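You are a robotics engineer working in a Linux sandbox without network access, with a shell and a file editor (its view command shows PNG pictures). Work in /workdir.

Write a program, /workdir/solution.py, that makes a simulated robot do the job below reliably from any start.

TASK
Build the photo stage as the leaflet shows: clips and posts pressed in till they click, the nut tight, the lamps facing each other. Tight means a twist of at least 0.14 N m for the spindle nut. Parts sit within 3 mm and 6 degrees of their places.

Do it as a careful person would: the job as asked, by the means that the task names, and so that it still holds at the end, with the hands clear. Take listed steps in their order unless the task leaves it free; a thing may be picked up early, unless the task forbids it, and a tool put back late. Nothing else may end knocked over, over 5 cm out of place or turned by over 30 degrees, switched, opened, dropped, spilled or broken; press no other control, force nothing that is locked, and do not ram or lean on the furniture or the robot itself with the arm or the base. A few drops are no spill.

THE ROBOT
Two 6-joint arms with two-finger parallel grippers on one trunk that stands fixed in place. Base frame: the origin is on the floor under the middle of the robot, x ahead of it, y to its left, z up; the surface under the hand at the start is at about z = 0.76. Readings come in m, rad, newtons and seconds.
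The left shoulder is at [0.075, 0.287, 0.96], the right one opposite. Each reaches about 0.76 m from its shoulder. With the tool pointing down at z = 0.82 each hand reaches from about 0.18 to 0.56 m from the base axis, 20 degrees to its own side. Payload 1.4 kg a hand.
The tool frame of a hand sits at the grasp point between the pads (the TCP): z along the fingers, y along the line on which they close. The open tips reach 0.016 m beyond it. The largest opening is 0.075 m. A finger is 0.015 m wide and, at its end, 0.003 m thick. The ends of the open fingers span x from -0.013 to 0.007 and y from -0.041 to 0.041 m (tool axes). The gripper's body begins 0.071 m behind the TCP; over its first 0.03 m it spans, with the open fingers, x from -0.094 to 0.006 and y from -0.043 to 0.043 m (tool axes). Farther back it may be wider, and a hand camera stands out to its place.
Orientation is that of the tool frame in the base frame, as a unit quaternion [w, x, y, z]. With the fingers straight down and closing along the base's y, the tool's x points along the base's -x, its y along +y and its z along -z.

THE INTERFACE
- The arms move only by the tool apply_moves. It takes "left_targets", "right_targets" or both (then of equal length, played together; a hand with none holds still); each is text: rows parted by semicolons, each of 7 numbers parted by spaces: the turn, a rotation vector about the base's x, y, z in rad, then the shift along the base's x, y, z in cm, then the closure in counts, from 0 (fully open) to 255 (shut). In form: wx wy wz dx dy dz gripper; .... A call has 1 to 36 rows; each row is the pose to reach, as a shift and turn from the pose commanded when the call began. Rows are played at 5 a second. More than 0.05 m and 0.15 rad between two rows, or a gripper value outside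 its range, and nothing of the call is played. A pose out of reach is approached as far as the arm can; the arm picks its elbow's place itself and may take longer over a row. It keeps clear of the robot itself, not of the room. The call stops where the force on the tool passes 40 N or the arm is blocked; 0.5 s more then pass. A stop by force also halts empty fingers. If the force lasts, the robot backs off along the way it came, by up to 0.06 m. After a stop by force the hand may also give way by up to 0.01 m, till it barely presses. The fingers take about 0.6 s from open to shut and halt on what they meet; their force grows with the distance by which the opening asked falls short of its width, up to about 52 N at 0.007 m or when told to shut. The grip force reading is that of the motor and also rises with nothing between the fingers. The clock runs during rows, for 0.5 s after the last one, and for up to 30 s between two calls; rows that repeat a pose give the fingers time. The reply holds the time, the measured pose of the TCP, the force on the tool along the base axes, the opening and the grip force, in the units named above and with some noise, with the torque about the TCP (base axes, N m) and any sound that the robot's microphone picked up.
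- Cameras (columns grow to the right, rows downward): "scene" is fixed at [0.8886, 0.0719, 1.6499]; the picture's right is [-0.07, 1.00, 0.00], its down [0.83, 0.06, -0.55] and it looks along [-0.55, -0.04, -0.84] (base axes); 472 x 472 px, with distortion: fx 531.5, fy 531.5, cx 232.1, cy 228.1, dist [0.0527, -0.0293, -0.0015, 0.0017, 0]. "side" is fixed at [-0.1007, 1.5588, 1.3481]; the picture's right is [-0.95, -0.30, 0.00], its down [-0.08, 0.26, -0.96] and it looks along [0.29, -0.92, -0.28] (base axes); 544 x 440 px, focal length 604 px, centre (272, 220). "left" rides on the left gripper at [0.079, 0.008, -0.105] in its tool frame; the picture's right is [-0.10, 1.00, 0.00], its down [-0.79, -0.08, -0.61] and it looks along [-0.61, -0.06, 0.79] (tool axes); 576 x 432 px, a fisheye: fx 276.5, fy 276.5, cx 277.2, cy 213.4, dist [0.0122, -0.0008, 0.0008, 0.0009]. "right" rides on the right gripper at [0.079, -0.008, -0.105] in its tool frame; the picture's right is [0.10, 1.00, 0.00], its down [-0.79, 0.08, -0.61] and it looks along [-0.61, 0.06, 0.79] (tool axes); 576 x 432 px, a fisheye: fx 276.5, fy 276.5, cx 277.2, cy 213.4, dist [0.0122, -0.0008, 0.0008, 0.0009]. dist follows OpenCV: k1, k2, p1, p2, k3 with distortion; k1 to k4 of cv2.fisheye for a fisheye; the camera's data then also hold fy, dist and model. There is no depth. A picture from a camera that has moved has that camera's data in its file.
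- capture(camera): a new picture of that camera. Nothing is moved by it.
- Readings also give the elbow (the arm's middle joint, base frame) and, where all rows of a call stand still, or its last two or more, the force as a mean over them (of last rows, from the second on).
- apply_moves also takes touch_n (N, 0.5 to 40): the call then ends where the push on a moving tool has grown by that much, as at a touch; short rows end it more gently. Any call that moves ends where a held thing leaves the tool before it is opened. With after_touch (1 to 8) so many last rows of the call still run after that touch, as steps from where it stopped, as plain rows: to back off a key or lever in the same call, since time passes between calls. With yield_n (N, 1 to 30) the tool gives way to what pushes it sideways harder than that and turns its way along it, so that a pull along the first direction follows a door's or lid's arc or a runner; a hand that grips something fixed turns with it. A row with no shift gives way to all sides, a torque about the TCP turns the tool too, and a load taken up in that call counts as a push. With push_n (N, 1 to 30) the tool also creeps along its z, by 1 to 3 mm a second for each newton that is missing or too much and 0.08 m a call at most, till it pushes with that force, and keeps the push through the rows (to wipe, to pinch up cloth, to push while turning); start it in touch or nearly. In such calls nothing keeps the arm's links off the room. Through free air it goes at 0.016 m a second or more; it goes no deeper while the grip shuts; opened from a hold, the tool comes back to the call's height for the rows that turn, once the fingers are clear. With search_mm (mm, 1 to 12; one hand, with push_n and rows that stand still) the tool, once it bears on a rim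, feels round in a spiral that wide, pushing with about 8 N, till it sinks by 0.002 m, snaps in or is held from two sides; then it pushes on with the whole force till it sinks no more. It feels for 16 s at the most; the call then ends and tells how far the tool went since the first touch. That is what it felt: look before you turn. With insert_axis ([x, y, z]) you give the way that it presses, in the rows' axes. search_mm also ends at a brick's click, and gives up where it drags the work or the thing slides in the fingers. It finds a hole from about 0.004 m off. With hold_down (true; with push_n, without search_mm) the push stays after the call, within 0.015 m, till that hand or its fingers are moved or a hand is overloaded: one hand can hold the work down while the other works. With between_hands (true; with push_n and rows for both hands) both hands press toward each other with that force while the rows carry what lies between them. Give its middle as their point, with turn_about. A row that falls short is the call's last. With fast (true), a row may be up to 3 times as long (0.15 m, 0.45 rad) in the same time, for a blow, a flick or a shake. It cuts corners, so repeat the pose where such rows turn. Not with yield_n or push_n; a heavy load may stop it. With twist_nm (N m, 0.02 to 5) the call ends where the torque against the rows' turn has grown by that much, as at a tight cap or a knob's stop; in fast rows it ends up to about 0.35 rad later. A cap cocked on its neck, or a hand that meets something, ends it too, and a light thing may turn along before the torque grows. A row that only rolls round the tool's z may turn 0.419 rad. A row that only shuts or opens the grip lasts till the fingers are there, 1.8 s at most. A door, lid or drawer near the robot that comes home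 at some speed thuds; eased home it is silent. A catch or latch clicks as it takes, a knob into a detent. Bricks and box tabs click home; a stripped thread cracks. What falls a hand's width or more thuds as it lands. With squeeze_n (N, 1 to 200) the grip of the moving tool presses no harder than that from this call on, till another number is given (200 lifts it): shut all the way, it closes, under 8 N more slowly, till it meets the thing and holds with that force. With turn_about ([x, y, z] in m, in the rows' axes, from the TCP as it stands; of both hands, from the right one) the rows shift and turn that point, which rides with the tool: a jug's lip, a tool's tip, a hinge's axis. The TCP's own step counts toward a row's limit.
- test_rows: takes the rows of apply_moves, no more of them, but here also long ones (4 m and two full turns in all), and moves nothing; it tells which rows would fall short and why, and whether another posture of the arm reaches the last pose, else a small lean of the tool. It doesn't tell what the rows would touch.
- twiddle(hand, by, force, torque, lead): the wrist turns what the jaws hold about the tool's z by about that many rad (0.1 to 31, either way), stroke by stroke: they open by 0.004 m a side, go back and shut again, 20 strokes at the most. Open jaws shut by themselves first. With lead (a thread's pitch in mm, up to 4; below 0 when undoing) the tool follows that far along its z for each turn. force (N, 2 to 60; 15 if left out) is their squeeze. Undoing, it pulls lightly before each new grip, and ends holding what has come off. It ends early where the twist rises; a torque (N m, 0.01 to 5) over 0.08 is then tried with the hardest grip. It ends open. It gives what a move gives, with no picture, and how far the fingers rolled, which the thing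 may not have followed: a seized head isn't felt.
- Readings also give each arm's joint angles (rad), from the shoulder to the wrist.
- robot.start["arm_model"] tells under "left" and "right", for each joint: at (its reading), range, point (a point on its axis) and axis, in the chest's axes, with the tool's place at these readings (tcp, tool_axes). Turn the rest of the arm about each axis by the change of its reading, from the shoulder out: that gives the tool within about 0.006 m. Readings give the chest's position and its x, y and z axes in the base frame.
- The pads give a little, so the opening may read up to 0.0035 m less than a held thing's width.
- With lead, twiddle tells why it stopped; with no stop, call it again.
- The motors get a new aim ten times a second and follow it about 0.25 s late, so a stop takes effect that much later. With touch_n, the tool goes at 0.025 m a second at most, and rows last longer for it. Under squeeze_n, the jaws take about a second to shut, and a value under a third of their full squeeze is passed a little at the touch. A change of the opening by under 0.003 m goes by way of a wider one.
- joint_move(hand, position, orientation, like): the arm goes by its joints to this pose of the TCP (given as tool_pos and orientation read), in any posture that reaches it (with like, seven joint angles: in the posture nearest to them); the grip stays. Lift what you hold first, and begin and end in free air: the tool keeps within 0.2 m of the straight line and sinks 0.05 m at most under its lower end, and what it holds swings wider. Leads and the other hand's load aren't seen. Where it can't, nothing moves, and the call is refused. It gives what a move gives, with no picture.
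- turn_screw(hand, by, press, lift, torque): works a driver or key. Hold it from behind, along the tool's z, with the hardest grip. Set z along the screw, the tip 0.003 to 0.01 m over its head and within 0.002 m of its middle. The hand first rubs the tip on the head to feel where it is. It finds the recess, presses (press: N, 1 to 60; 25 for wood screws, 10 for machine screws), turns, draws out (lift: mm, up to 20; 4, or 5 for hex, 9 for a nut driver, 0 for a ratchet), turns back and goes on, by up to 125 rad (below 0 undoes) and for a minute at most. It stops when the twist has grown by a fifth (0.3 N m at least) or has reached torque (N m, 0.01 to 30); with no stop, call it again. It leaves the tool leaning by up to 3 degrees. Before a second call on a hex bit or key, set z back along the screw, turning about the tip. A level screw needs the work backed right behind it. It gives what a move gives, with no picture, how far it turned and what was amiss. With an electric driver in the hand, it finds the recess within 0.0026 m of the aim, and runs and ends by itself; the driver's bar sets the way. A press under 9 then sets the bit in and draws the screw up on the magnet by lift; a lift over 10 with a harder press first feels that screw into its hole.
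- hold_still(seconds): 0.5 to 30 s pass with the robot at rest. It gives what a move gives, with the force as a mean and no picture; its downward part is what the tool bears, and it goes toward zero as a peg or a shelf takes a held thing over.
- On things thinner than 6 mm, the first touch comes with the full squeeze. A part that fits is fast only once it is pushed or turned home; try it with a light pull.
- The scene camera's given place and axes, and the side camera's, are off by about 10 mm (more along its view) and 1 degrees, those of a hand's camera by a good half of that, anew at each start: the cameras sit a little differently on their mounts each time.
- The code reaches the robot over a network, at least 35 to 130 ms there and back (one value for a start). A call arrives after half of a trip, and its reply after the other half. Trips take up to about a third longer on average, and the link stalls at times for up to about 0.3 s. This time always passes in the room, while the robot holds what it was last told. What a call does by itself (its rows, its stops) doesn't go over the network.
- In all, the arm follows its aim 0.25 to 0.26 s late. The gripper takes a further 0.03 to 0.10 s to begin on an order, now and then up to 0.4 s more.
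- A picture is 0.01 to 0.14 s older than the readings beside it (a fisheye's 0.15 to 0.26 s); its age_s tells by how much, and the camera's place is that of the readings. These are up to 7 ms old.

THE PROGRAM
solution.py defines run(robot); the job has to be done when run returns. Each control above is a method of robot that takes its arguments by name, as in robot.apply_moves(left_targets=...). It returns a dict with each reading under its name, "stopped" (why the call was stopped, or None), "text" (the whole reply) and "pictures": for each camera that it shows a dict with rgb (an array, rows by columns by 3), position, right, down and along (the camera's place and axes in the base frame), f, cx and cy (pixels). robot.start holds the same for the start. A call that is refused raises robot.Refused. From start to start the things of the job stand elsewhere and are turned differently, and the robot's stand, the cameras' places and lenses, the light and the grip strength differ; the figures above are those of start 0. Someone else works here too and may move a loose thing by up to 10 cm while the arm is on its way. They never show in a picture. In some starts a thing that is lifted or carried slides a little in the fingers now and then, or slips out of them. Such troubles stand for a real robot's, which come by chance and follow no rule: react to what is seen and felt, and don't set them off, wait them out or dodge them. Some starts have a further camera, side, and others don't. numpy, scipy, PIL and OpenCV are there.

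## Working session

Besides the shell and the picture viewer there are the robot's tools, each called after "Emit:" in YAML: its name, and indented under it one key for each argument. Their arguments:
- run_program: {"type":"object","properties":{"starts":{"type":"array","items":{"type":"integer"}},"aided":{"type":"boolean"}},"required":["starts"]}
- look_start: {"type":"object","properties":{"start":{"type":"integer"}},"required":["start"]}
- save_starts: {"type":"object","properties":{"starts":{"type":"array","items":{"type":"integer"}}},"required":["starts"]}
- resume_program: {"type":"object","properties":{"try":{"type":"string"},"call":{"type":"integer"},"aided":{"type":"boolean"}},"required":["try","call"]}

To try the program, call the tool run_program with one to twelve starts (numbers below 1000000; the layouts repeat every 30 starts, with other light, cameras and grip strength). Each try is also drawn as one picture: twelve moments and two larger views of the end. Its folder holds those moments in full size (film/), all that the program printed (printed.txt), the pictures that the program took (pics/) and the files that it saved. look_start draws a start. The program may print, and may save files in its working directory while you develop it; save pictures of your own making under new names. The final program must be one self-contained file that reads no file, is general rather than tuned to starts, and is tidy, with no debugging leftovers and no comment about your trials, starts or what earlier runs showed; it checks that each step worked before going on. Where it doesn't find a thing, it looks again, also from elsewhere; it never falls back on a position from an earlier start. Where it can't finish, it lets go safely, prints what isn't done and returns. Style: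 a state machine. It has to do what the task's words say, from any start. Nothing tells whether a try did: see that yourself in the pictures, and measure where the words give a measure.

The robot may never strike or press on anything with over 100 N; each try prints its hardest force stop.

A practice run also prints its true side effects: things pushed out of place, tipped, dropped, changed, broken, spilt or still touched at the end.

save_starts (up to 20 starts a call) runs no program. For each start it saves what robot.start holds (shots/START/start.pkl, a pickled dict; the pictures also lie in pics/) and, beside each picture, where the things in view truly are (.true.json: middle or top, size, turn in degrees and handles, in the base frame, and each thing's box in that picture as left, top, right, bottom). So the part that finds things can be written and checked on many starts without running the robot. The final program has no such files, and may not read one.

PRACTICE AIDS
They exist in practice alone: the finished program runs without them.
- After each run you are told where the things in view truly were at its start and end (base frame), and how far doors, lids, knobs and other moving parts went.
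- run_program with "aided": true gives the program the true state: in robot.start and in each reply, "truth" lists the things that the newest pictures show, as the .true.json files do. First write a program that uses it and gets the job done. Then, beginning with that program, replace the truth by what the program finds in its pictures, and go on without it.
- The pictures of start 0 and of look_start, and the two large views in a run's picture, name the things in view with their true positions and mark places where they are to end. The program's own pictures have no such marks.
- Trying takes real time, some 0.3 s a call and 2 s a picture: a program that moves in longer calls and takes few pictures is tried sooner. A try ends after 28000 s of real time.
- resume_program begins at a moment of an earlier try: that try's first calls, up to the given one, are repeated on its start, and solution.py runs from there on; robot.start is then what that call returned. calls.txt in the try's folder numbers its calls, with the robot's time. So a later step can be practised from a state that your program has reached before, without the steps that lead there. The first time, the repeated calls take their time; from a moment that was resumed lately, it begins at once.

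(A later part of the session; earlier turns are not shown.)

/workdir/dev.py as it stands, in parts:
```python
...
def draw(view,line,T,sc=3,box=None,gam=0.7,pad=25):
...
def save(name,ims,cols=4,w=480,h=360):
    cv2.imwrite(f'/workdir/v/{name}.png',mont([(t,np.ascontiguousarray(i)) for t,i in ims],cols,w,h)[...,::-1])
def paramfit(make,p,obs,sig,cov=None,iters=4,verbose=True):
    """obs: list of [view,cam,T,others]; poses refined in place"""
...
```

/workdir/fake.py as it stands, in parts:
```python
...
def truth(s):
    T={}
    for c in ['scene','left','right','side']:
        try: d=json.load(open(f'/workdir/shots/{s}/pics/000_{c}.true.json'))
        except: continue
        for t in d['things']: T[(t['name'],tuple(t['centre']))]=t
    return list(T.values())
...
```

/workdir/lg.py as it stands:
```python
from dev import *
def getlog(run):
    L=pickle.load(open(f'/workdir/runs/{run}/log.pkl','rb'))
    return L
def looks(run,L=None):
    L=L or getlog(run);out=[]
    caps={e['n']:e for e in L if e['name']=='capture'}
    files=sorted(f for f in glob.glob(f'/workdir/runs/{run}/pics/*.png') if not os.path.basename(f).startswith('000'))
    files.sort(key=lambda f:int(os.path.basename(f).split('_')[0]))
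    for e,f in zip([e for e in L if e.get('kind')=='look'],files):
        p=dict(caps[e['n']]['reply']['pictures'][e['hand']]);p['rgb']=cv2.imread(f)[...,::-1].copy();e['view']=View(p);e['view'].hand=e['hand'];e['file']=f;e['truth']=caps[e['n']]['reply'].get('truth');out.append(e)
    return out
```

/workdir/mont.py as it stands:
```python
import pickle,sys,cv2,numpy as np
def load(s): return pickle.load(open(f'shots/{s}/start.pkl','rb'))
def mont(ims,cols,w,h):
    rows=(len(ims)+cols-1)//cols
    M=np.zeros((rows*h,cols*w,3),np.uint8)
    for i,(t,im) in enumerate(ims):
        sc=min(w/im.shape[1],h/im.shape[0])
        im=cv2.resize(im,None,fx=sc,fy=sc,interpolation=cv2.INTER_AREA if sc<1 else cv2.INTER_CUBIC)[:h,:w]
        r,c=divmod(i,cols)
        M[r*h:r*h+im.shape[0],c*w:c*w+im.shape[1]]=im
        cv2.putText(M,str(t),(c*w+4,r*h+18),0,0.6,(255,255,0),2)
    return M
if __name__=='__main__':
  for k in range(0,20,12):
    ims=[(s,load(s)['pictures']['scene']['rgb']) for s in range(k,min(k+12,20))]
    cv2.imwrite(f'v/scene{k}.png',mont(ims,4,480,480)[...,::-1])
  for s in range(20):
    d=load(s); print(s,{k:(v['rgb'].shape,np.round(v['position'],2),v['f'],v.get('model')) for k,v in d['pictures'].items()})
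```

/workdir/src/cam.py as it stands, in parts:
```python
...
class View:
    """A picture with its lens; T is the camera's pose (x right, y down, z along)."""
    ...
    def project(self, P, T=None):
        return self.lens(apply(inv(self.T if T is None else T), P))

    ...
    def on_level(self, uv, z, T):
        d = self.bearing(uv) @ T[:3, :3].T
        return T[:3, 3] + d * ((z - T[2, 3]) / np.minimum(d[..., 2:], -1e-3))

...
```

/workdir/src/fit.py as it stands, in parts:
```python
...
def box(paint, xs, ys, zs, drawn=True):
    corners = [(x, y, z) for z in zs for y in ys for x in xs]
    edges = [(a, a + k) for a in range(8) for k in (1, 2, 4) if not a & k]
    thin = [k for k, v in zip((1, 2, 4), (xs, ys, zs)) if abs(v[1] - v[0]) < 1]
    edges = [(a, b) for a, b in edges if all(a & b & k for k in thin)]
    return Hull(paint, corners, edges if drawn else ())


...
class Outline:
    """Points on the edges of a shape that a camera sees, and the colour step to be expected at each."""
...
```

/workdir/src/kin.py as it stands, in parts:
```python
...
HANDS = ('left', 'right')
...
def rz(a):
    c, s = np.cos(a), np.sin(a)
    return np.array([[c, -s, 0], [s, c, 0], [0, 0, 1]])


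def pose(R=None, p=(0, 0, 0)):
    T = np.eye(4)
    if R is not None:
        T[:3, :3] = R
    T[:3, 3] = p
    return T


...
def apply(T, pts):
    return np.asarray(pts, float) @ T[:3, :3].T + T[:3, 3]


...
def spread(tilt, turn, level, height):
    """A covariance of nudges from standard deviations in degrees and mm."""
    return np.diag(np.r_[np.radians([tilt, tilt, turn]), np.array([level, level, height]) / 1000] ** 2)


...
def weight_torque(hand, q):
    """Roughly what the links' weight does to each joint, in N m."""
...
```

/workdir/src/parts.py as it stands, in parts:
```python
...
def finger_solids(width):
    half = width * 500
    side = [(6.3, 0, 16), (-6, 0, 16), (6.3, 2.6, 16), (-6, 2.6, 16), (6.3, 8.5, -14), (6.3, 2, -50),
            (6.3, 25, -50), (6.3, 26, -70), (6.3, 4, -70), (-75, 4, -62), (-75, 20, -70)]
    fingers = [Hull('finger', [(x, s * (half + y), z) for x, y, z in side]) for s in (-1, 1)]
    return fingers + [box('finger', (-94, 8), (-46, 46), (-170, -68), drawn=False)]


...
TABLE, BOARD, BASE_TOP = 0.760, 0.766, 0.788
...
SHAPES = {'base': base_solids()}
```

View /workdir/v/a.png

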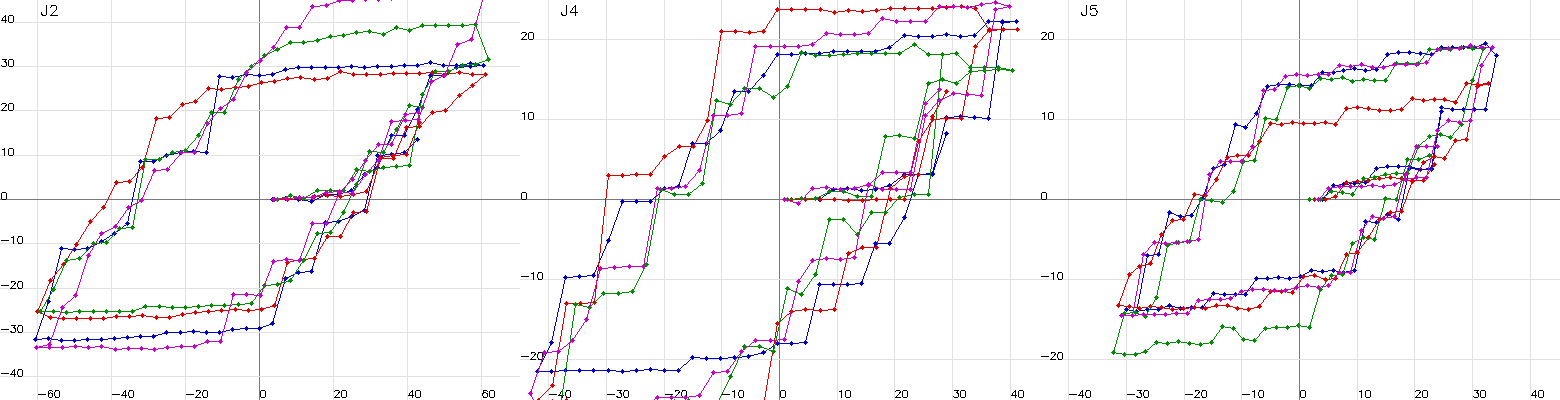

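```bash
cd /workdir; python - <<'E'
from lg import *
for run in ('007_start7','007_start2','007_start9','007_start28'):
    L=getlog(run); S=[e for e in L if e.get('kind')=='send']
    for h in HANDS:
        out=[]
        for j in range(6):
            for sg in (1,-1):
                X=[];Y=[]
                for e in S:
                    if e['hand']!=h: continue
                    d=e['q'][j]-e['q0'][j]; lag=e['aim'][j]-e['q'][j]
                    if d*sg>0.015 and abs(lag)<.06 and lag*sg>-.005: X.append(abs(weight_torque(h,e['q'])[j]));Y.append(lag*sg*1000)
                X=np.array(X);Y=np.array(Y)
                if len(X)<4: out.append('-');continue
                if j in(1,2,3):
                    A=np.c_[np.ones(len(X)),X];c=np.linalg.lstsq(A,Y,rcond=None)[0];out.append('J%d%+d %.0f%+.1fx(%.1f)~%.1f'%(j+1,sg,c[0],c[1],X.mean(),(Y-A@c).std()))
                else: out.append('J%d%+d %.1f~%.1f'%(j+1,sg,Y.mean(),Y.std()))
        print(run,h,len(S),' | '.join(out))
E
```

```text
007_start7 left 486 J1+1 7.5~3.7 | J1-1 6.3~2.7 | J2+1 9+1.5x(9.1)~4.6 | J2-1 11+2.5x(6.6)~4.3 | J3+1 8+1.3x(4.9)~6.9 | J3-1 5+3.4x(4.9)~7.9 | J4+1 22-0.3x(0.3)~6.9 | J4-1 22+8.4x(0.4)~6.2 | J5+1 16.6~4.7 | J5-1 21.0~6.4 | J6+1 16.5~4.1 | J6-1 16.7~4.9
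007_start7 right 486 J1+1 8.0~2.8 | J1-1 9.6~3.3 | J2+1 13+1.1x(8.1)~4.1 | J2-1 11+2.8x(6.0)~4.5 | J3+1 27-1.1x(5.1)~9.4 | J3-1 -9+5.1x(5.0)~7.6 | J4+1 19-2.1x(0.3)~7.3 | J4-1 29+0.7x(0.6)~9.5 | J5+1 18.2~3.5 | J5-1 16.8~5.4 | J6+1 14.9~3.8 | J6-1 14.4~5.4
007_start2 left 552 J1+1 7.6~2.8 | J1-1 7.7~2.9 | J2+1 3+2.4x(8.3)~3.5 | J2-1 9+2.5x(6.5)~4.2 | J3+1 1+2.2x(4.7)~6.0 | J3-1 20+0.8x(4.8)~5.7 | J4+1 20-6.0x(0.3)~5.1 | J4-1 15+11.3x(0.4)~7.7 | J5+1 14.2~4.9 | J5-1 17.4~5.0 | J6+1 12.9~4.6 | J6-1 11.9~4.6
007_start2 right 552 J1+1 6.8~1.6 | J1-1 7.6~2.1 | J2+1 6+1.9x(9.1)~3.9 | J2-1 8+2.7x(6.6)~3.3 | J3+1 8+1.2x(5.2)~6.9 | J3-1 -0+4.1x(5.2)~6.0 | J4+1 17+5.6x(0.5)~5.0 | J4-1 15+6.0x(0.8)~4.9 | J5+1 15.2~2.6 | J5-1 14.8~2.9 | J6+1 15.7~2.7 | J6-1 15.8~2.8
007_start9 left 74 J1+1 5.7~1.9 | J1-1 7.5~1.0 | J2+1 8+1.7x(7.2)~2.6 | J2-1 9+2.5x(4.7)~2.4 | J3+1 8+1.6x(5.0)~4.2 | J3-1 13+2.2x(4.8)~3.6 | J4+1 17+11.5x(0.1)~2.5 | J4-1 18+6.4x(0.4)~3.6 | J5+1 15.3~2.7 | J5-1 16.2~1.9 | J6+1 16.7~3.0 | J6-1 17.7~2.3
007_start9 right 74 J1+1 5.4~2.6 | J1-1 5.8~1.8 | J2+1 10+1.5x(9.0)~4.2 | J2-1 8+3.1x(6.3)~1.8 | J3+1 18-0.5x(5.4)~2.5 | J3-1 -66+16.1x(5.1)~8.1 | J4+1 21+1.7x(0.4)~4.9 | J4-1 27-1.1x(0.8)~1.2 | J5+1 19.1~2.0 | J5-1 21.6~2.0 | J6+1 15.6~2.7 | J6-1 15.3~2.4
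007_start28 left 75 J1+1 5.6~4.6 | J1-1 6.0~2.6 | J2+1 -2+2.9x(7.3)~3.4 | J2-1 13+1.8x(4.7)~4.6 | J3+1 -21+7.7x(5.0)~2.5 | J3-1 -24+9.6x(4.8)~5.7 | J4+1 17+9.8x(0.1)~3.6 | J4-1 15+11.9x(0.5)~2.9 | J5+1 12.8~3.7 | J5-1 12.7~1.5 | J6+1 15.9~4.7 | J6-1 15.9~4.0
007_start28 right 75 J1+1 10.8~2.3 | J1-1 9.6~2.1 | J2+1 0+2.5x(8.4)~2.5 | J2-1 7+3.2x(6.4)~2.0 | J3+1 3+3.0x(5.3)~3.7 | J3-1 134-22.7x(5.0)~3.7 | J4+1 20-5.0x(0.2)~2.8 | J4-1 16+10.7x(0.7)~2.9 | J5+1 15.6~2.7 | J5-1 15.1~3.8 | J6+1 14.0~3.5 | J6-1 14.8~2.8
```

```bash
cd /workdir; python - <<'E'
from lg import *
E=looks('007_start9')
print([(i,e['hand'],e['tag']) for i,e in enumerate(E)])
ims=[(str(i),((E[i]['view'].rgb/255.)**.7*255).astype(np.uint8)) for i in (2,9,16,17,18,19)]
save('a',ims,3,576,432)
print([t for t in E[2]['truth'] if 'board' in t['name'] or 'backdrop' in t['name'] or 'leaf' in t['name']])
E
```

```text
[(0, 'left', 'mount'), (1, 'right', 'mount'), (2, 'left', 'cal'), (3, 'left', 'cal'), (4, 'left', 'cal'), (5, 'left', 'cal'), (6, 'left', 'cal'), (7, 'left', 'cal'), (8, 'left', 'cal'), (9, 'right', 'cal'), (10, 'right', 'cal'), (11, 'right', 'cal'), (12, 'right', 'cal'), (13, 'right', 'cal'), (14, 'right', 'cal'), (15, 'right', 'cal'), (16, 'left', 'survey'), (17, 'left', 'survey'), (18, 'right', 'survey'), (19, 'right', 'survey')]
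[{'name': 'green backdrop', 'centre': [0.437, 0.443, 0.826], 'size': [0.17, 0.003, 0.12], 'yaw': 0.0, 'tilt': 2, 'foot_top_z': [0.766, 0.886]}, {'name': 'grey kit board', 'centre': [0.382, 0.15, 0.771], 'size': [0.64, 0.32, 0.022], 'yaw': -90.0, 'tilt': 0, 'foot_top_z': [0.76, 0.782]}]
```

View /workdir/v/a.png

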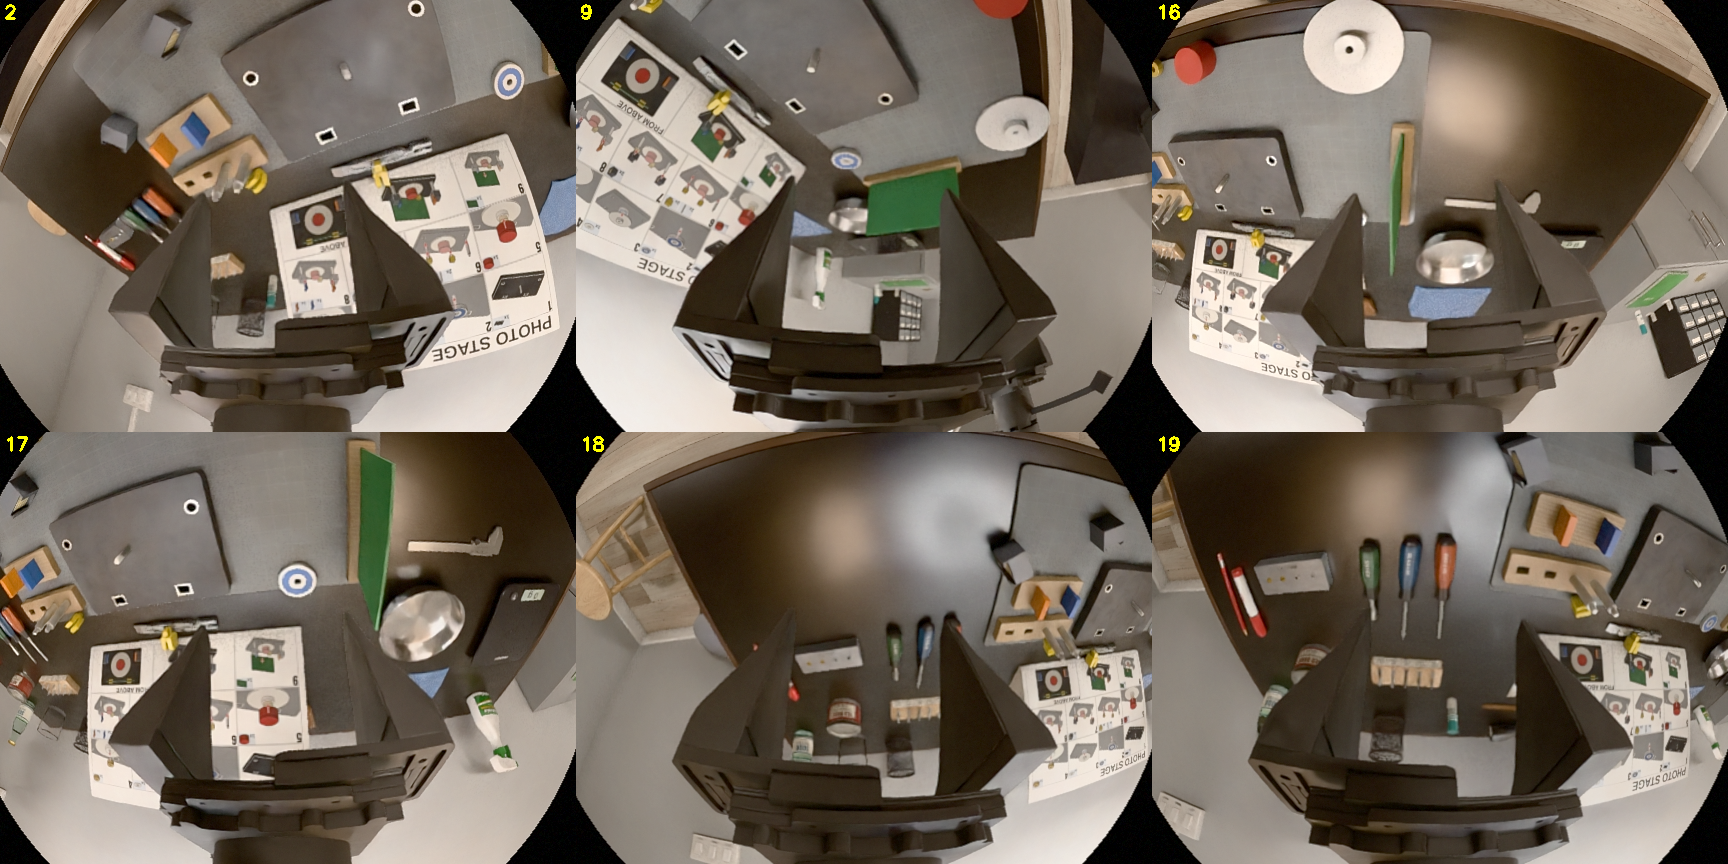

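```bash
cd /workdir; cat > h2.py <<'E'
from lg import *
def kit(p):
    a,b,c,d,e,f,g,h,i,j,k,l,z1,z2,z3=p
    return [box('wood',(a,b),(c,d),(0,z1)),box('wood',(e,f),(g,h),(0,z2)),box('wood',(i,j),(k,l),(0,z3)),box('plate',(-160,160),(-320,320),(-6,0))]
P0=[8,62,-285,-173,90,134,-305,-153,-30,140,280,306,16,16,16]
O=[]
for run in ('007_start9','007_start28','007_start7','007_start2'):
    L=getlog(run);G=[e for e in L if e.get('kind')=='G'][0]['G']
    s=int(run.split('start')[1]); import fake; b=[t for t in fake.truth(s) if 'board' in t['name']][0]
    T=G@pose(None,b['centre'][:2]+[BOARD])
    for e in looks(run,L):
        if e['tag']=='survey' or e['tag'] in('orange pre','post pre','backdrop pre'):
            oth=[(finger_solids(e['arms'][h]['width']),e['tools'][h]) for h in HANDS]+[(SHAPES['base'],e['things'][0][4])]+[([box('green',(-30,140),(291,295),(16,120))],T)]
            O.append([e['view'],e['cam'],T,oth,T,e['tag']])
p=paramfit(kit,P0,O,3,cov=spread(.2,.2,1,.7),iters=6)
ims=[(o[5],draw(o[0],Outline(o[0],o[1],kit(p),o[2],o[3]),o[2],1,box=(0,0,576,432))) for o in O[1:2]+O[3:4]+O[12:]]
save('a',ims[:6],3,576,432)
E
python h2.py
```

```text
p [   8.47   62.64 -284.99 -171.05   90.79  134.43 -307.68 -148.83  -32.3   138.99  279.49  306.8    13.53   15.67   18.14] 
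sd [0.06 0.05 0.07 0.1  0.04 0.03 0.06 0.08 0.15 0.17 0.09 0.08 0.05 0.04 0.12] q [0.6  0.74 0.68 0.73 0.65 0.79 0.47 0.59 0.72 0.88 0.72 0.8  0.83 0.75 0.88 0.82 0.71 0.73 0.8  0.77 0.74 0.78 0.82 0.8  0.87 0.85 0.62 0.68]
```

View /workdir/v/a.png

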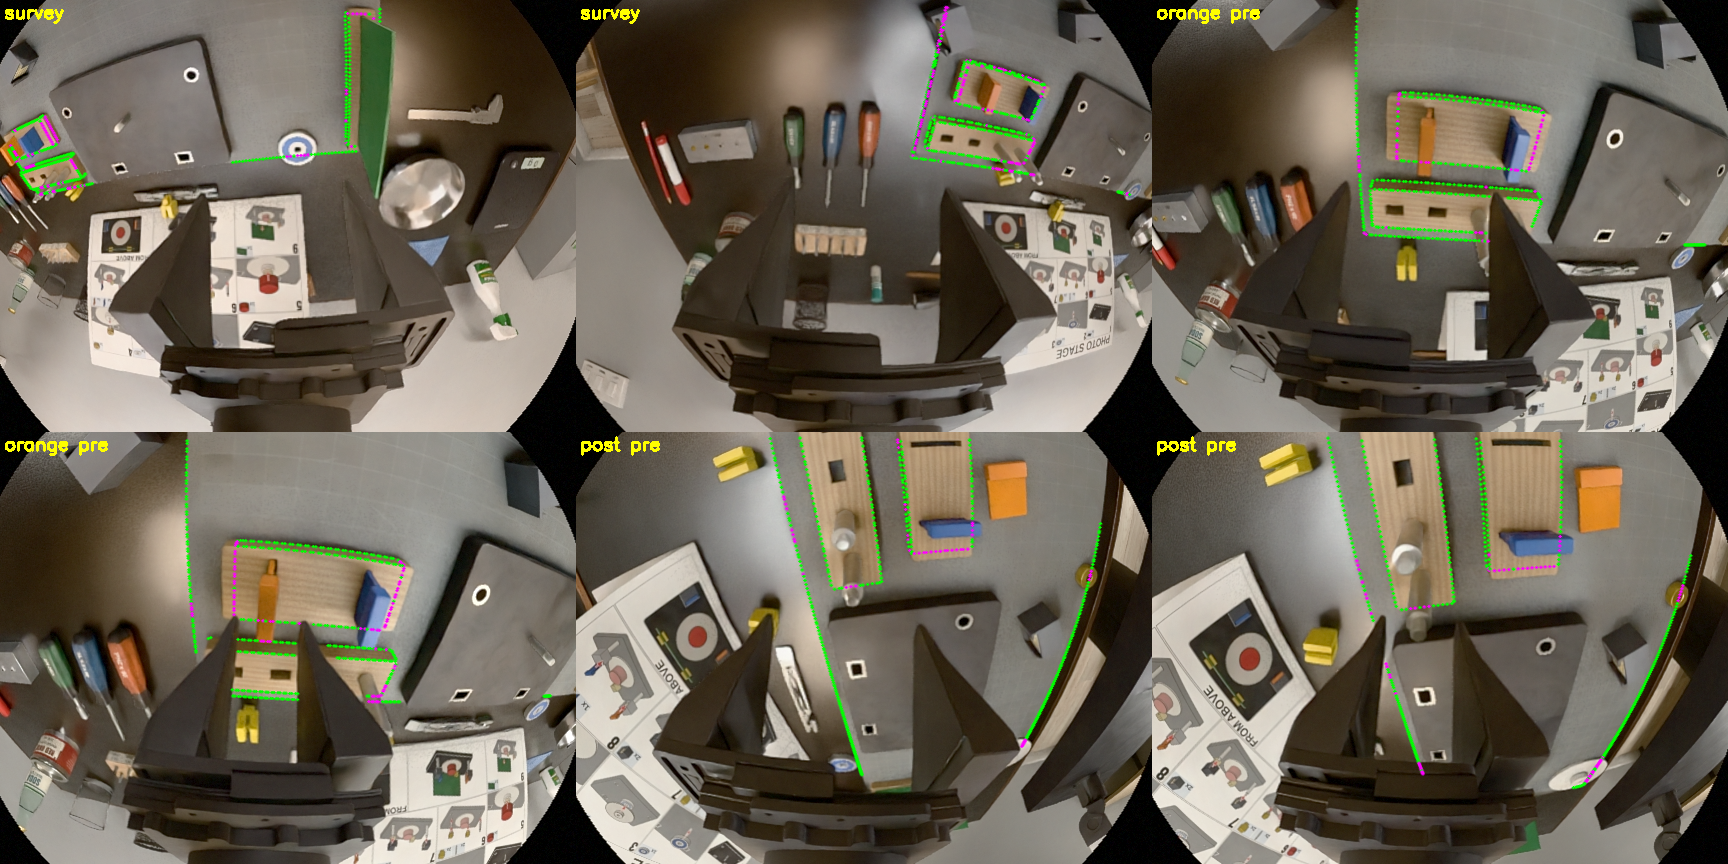

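```bash
cd /workdir; cat > h3.py <<'E'
from lg import *
import fake
for s in (0,3,8,9,13,20,22,24,25):
    st=load(s); v=View(st['pictures']['scene']); tr=fake.truth(s)
    b=[t for t in tr if 'backdrop' in t['name']][0]['centre']; c=np.array(b[:2])-[.055,.293]
    m=(v.img.min(2)>140).astype(np.uint8); m=cv2.morphologyEx(m,cv2.MORPH_CLOSE,np.ones((5,5),np.uint8)); m[:300]=0
    n,lab,stats,_=cv2.connectedComponentsWithStats(m); i=1+stats[1:,4].argmax()
    ys,xs=np.nonzero(lab==i); P=v.on_level(np.c_[xs,ys],TABLE,v.T)
    x0=np.percentile(P[:,0],1); near=P[P[:,0]<x0+.02]
    print(s,c,'x0-board',(x0-c[0]).round(3),'x0',x0.round(3),'y',(near[:,1].min()-c[1]).round(3),(near[:,1].max()-c[1]).round(3))
# slope from hand pictures
E=looks('007_start9')
for i in (16,17):
    v=E[i]['view']; cam=E[i]['cam']
    im=((v.rgb/255.)**.7*255).astype(np.uint8).copy()
    for y in (-.05,.15,.35):
        for ang,col in ((35,(255,0,0)),(45,(0,255,0)),(55,(0,0,255))):
            t=np.linspace(0,.3,31); P=np.c_[.382+.27+t*np.cos(np.radians(ang)),y+0*t,TABLE+t*np.sin(np.radians(ang))]
            for u in v.project(P,cam): cv2.circle(im,tuple(u.astype(int)),1,col,-1)
    E[i]['im']=im
save('a',[(str(i),E[i]['im']) for i in (16,17)],2,576,432)
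E
python h3.py
```

```text
0 [0.432 0.05 ] x0-board 0.182 x0 0.614 y -0.064 0.092
3 [0.432 0.   ] x0-board -0.136 x0 0.296 y -0.56 -0.422
8 [0.432 0.2  ] x0-board -0.243 x0 0.189 y -0.372 -0.288
9 [0.382 0.15 ] x0-board 0.23 x0 0.612 y -0.261 0.22
13 [0.332 0.05 ] x0-board 0.249 x0 0.581 y -0.179 0.214
20 [0.382 0.2  ] x0-board 0.314 x0 0.696 y 0.183 0.21
22 [0.482 0.05 ] x0-board -0.118 x0 0.364 y -0.464 -0.336
24 [ 0.709 -0.077] x0-board -0.641 x0 0.068 y 0.475 0.572
25 [0.382 0.2  ] x0-board -0.554 x0 -0.172 y 0.078 0.22
```

View /workdir/v/a.png

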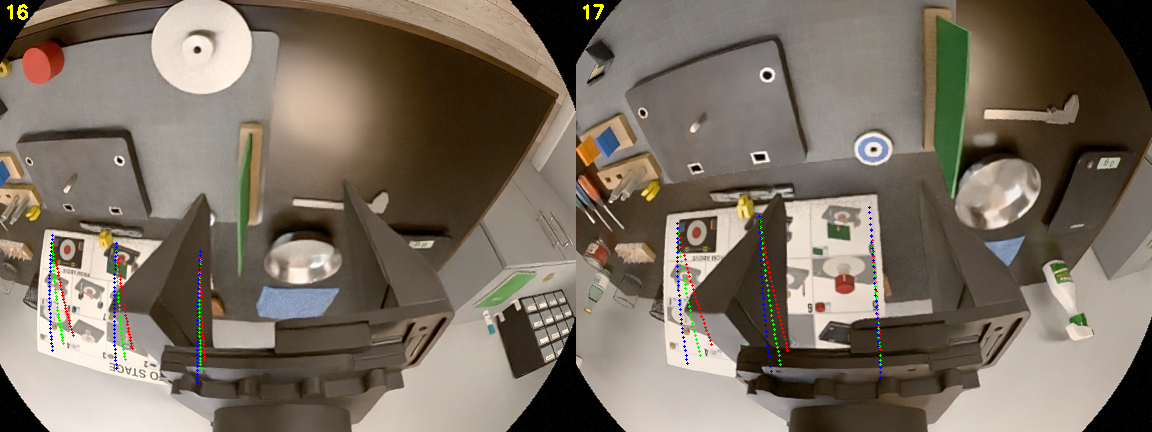

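```bash
cd /workdir; cat > h3.py <<'E'
from lg import *
import fake
ims=[]
for s in (3,8,13,22,24,26,17,18):
    st=load(s); v=View(st['pictures']['scene']); tr=fake.truth(s)
    b=[t for t in tr if 'backdrop' in t['name']][0]; K=pose(rz(np.radians(b['yaw'])),b['centre'][:2]+[TABLE])@pose(None,[-.055,-.293,0])
    im=((v.rgb/255.)**.7*255).astype(np.uint8).copy()
    for y in (-.215,.215):
        t=np.linspace(0,.2,21); P=np.c_[.245+t*.5,y+0*t,t*.866]
        for u in v.project(apply(K,P)): cv2.circle(im,tuple(u.astype(int)),1,(255,0,0),-1)
    ims.append((str(s),im[140:]))
save('a',ims,4,472,332)
E
python h3.py
```

```text
(no output)
```

View /workdir/v/a.png

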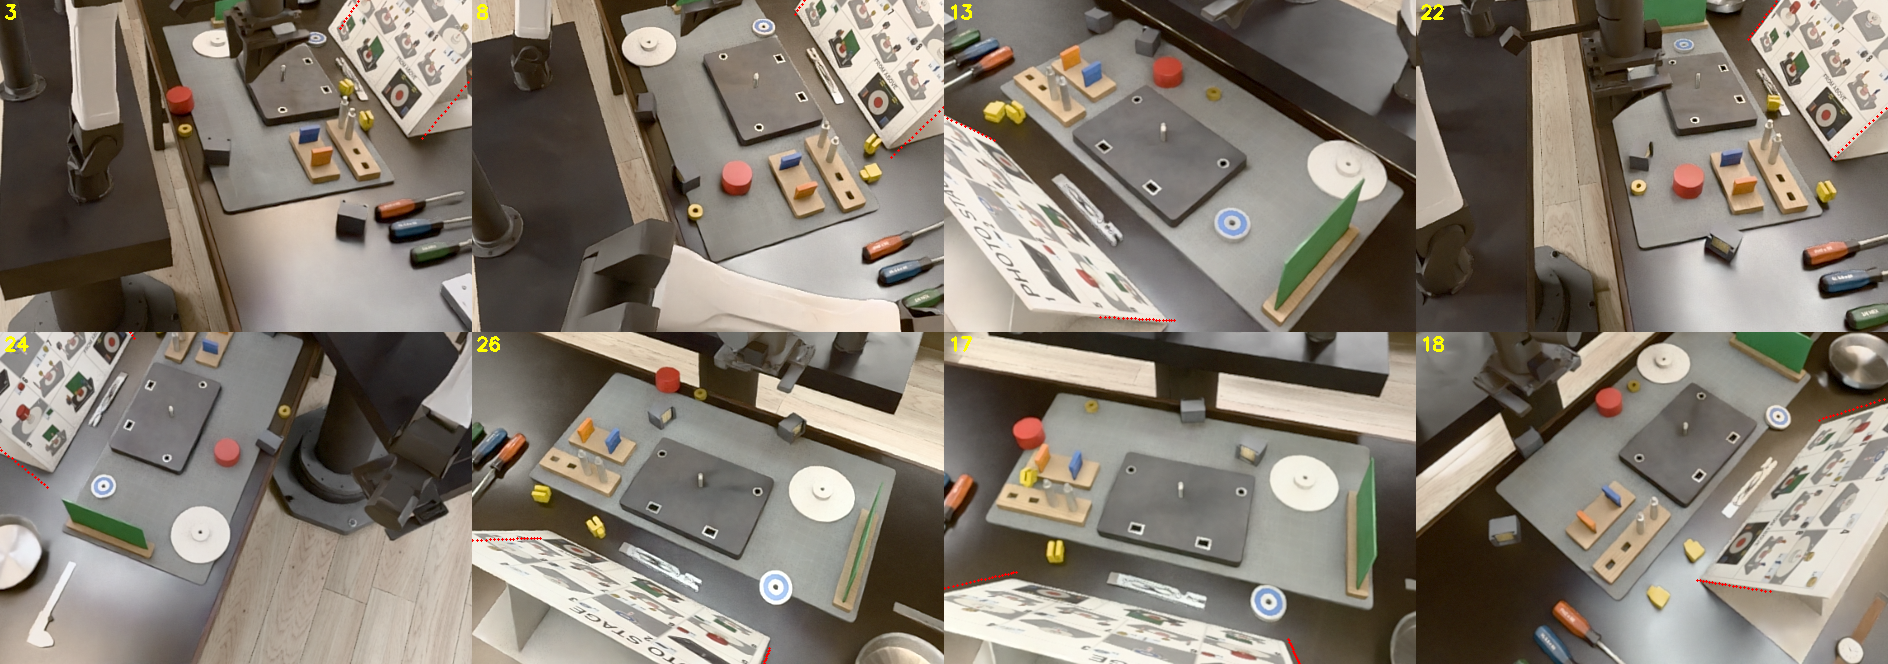

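```bash
cd /workdir; python - <<'E'
from lg import *
for run in ('008_start7','008_start2'):
    L=getlog(run)
    for h in HANDS:
        for tag in 'abc':
            E=[e for e in L if e.get('kind')=='id' and e['hand']==h and e['tag']==tag]
            q=np.array([e['q'] for e in E])*1000
            print(run,h,tag,'range',np.ptp(q,axis=0).round(1),'max step',np.abs(np.diff(q,axis=0)).max(0).round(1))
        for n in (4,8,16):
            E=[e for e in L if e.get('kind')=='id' and e['hand']==h and e['tag']=='hold%d'%n]
            print('   n',n,'lag',(np.array([e['aim']-e['q'] for e in E])*1000).mean(0).round(1),'sd',(np.array([e['aim']-e['q'] for e in E])*1000).std(0).round(1))
E
```

```text
008_start7 left a range [28.1 62.7  6.8  3.9  2.7 31.3] max step [ 6.1 17.1  1.7  1.6  2.   6. ]
008_start7 left b range [ 4.9  2.2 62.6  0.9 33.6  0.6] max step [ 3.5  1.4 12.4  0.6  7.6  0.3]
008_start7 left c range [ 3.7  0.9  1.7 43.9  2.4  0.4] max step [ 2.1  0.7  0.9 12.   1.8  0.3]
   n 4 lag [  5.1  23.9 -21.5  22.7  17.1  18.8] sd [1.5 1.3 2.4 3.3 2.7 2.2]
   n 8 lag [  8.3  28.2 -25.9  24.5  15.7  17.2] sd [1.7 1.7 2.2 2.5 2.1 1.7]
   n 16 lag [  6.8  24.  -20.6  21.   16.1  18.2] sd [0.9 1.8 3.4 2.9 1.5 2.2]
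008_start7 right a range [20.9 55.7  7.7  6.9  2.4 40.1] max step [ 3.9 12.1  2.2  1.9  1.9  8.4]
008_start7 right b range [ 2.8  2.2 59.   2.5 28.3  2.2] max step [ 2.   0.8 13.9  2.   6.6  2. ]
008_start7 right c range [ 2.6  1.2  3.9 51.4  0.7  0.6] max step [ 1.5  0.6  1.9 16.   0.4  0.3]
   n 4 lag [  5.9  25.7 -20.1  20.3  18.5  14.2] sd [1.8 4.2 6.6 4.7 2.7 2.2]
   n 8 lag [  6.5  26.2 -17.2  16.6  19.9  15.4] sd [1.  1.4 2.3 2.5 1.3 1.7]
   n 16 lag [  7.7  27.4 -18.6  19.5  16.9  17.3] sd [0.7 3.3 4.7 5.  1.5 2.8]
008_start2 left a range [23.  64.9  2.9  3.2  1.7 43.9] max step [ 5.2 16.   2.1  2.2  1.3  7.2]
008_start2 left b range [ 4.2  2.1 58.3  1.9 38.5  0.7] max step [ 2.5  1.  12.6  1.6  6.5  0.3]
008_start2 left c range [ 3.4  2.7  4.2 46.9  0.9  0.5] max step [ 2.1  1.7  2.3 17.5  0.5  0.4]
   n 4 lag [  7.7  23.6 -22.1  15.5  14.8  12.5] sd [1.3 2.4 4.  3.7 1.6 2.1]
   n 8 lag [  8.2  23.1 -22.2  15.4  16.7  12. ] sd [1.2 2.4 3.5 2.5 1.9 1.2]
   n 16 lag [  8.7  25.1 -24.3  17.6  15.5  11.4] sd [1.6 1.7 2.  2.  2.9 2.1]
008_start2 right a range [23.5 81.1  2.1  3.2  2.3 32.1] max step [ 4.  11.   0.9  1.8  2.1  5.4]
008_start2 right b range [ 3.7  2.3 56.7  2.3 33.8  2.2] max step [ 2.4  1.7 13.1  1.6  8.   2. ]
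008_start2 right c range [ 3.9  2.   2.7 52.7  2.3  2.1] max step [ 3.4  1.6  1.6 10.7  2.   2. ]
   n 4 lag [  7.5  19.1 -19.9  17.4  15.3  13.9] sd [1.6 2.4 2.7 2.  2.1 1.3]
   n 8 lag [  7.2  18.2 -19.4  15.6  15.1  15.2] sd [1.6 2.1 3.3 2.3 2.1 1.6]
   n 16 lag [  8.3  19.9 -20.8  17.6  16.6  15.7] sd [0.8 3.9 3.3 2.8 1.5 1.1]
```

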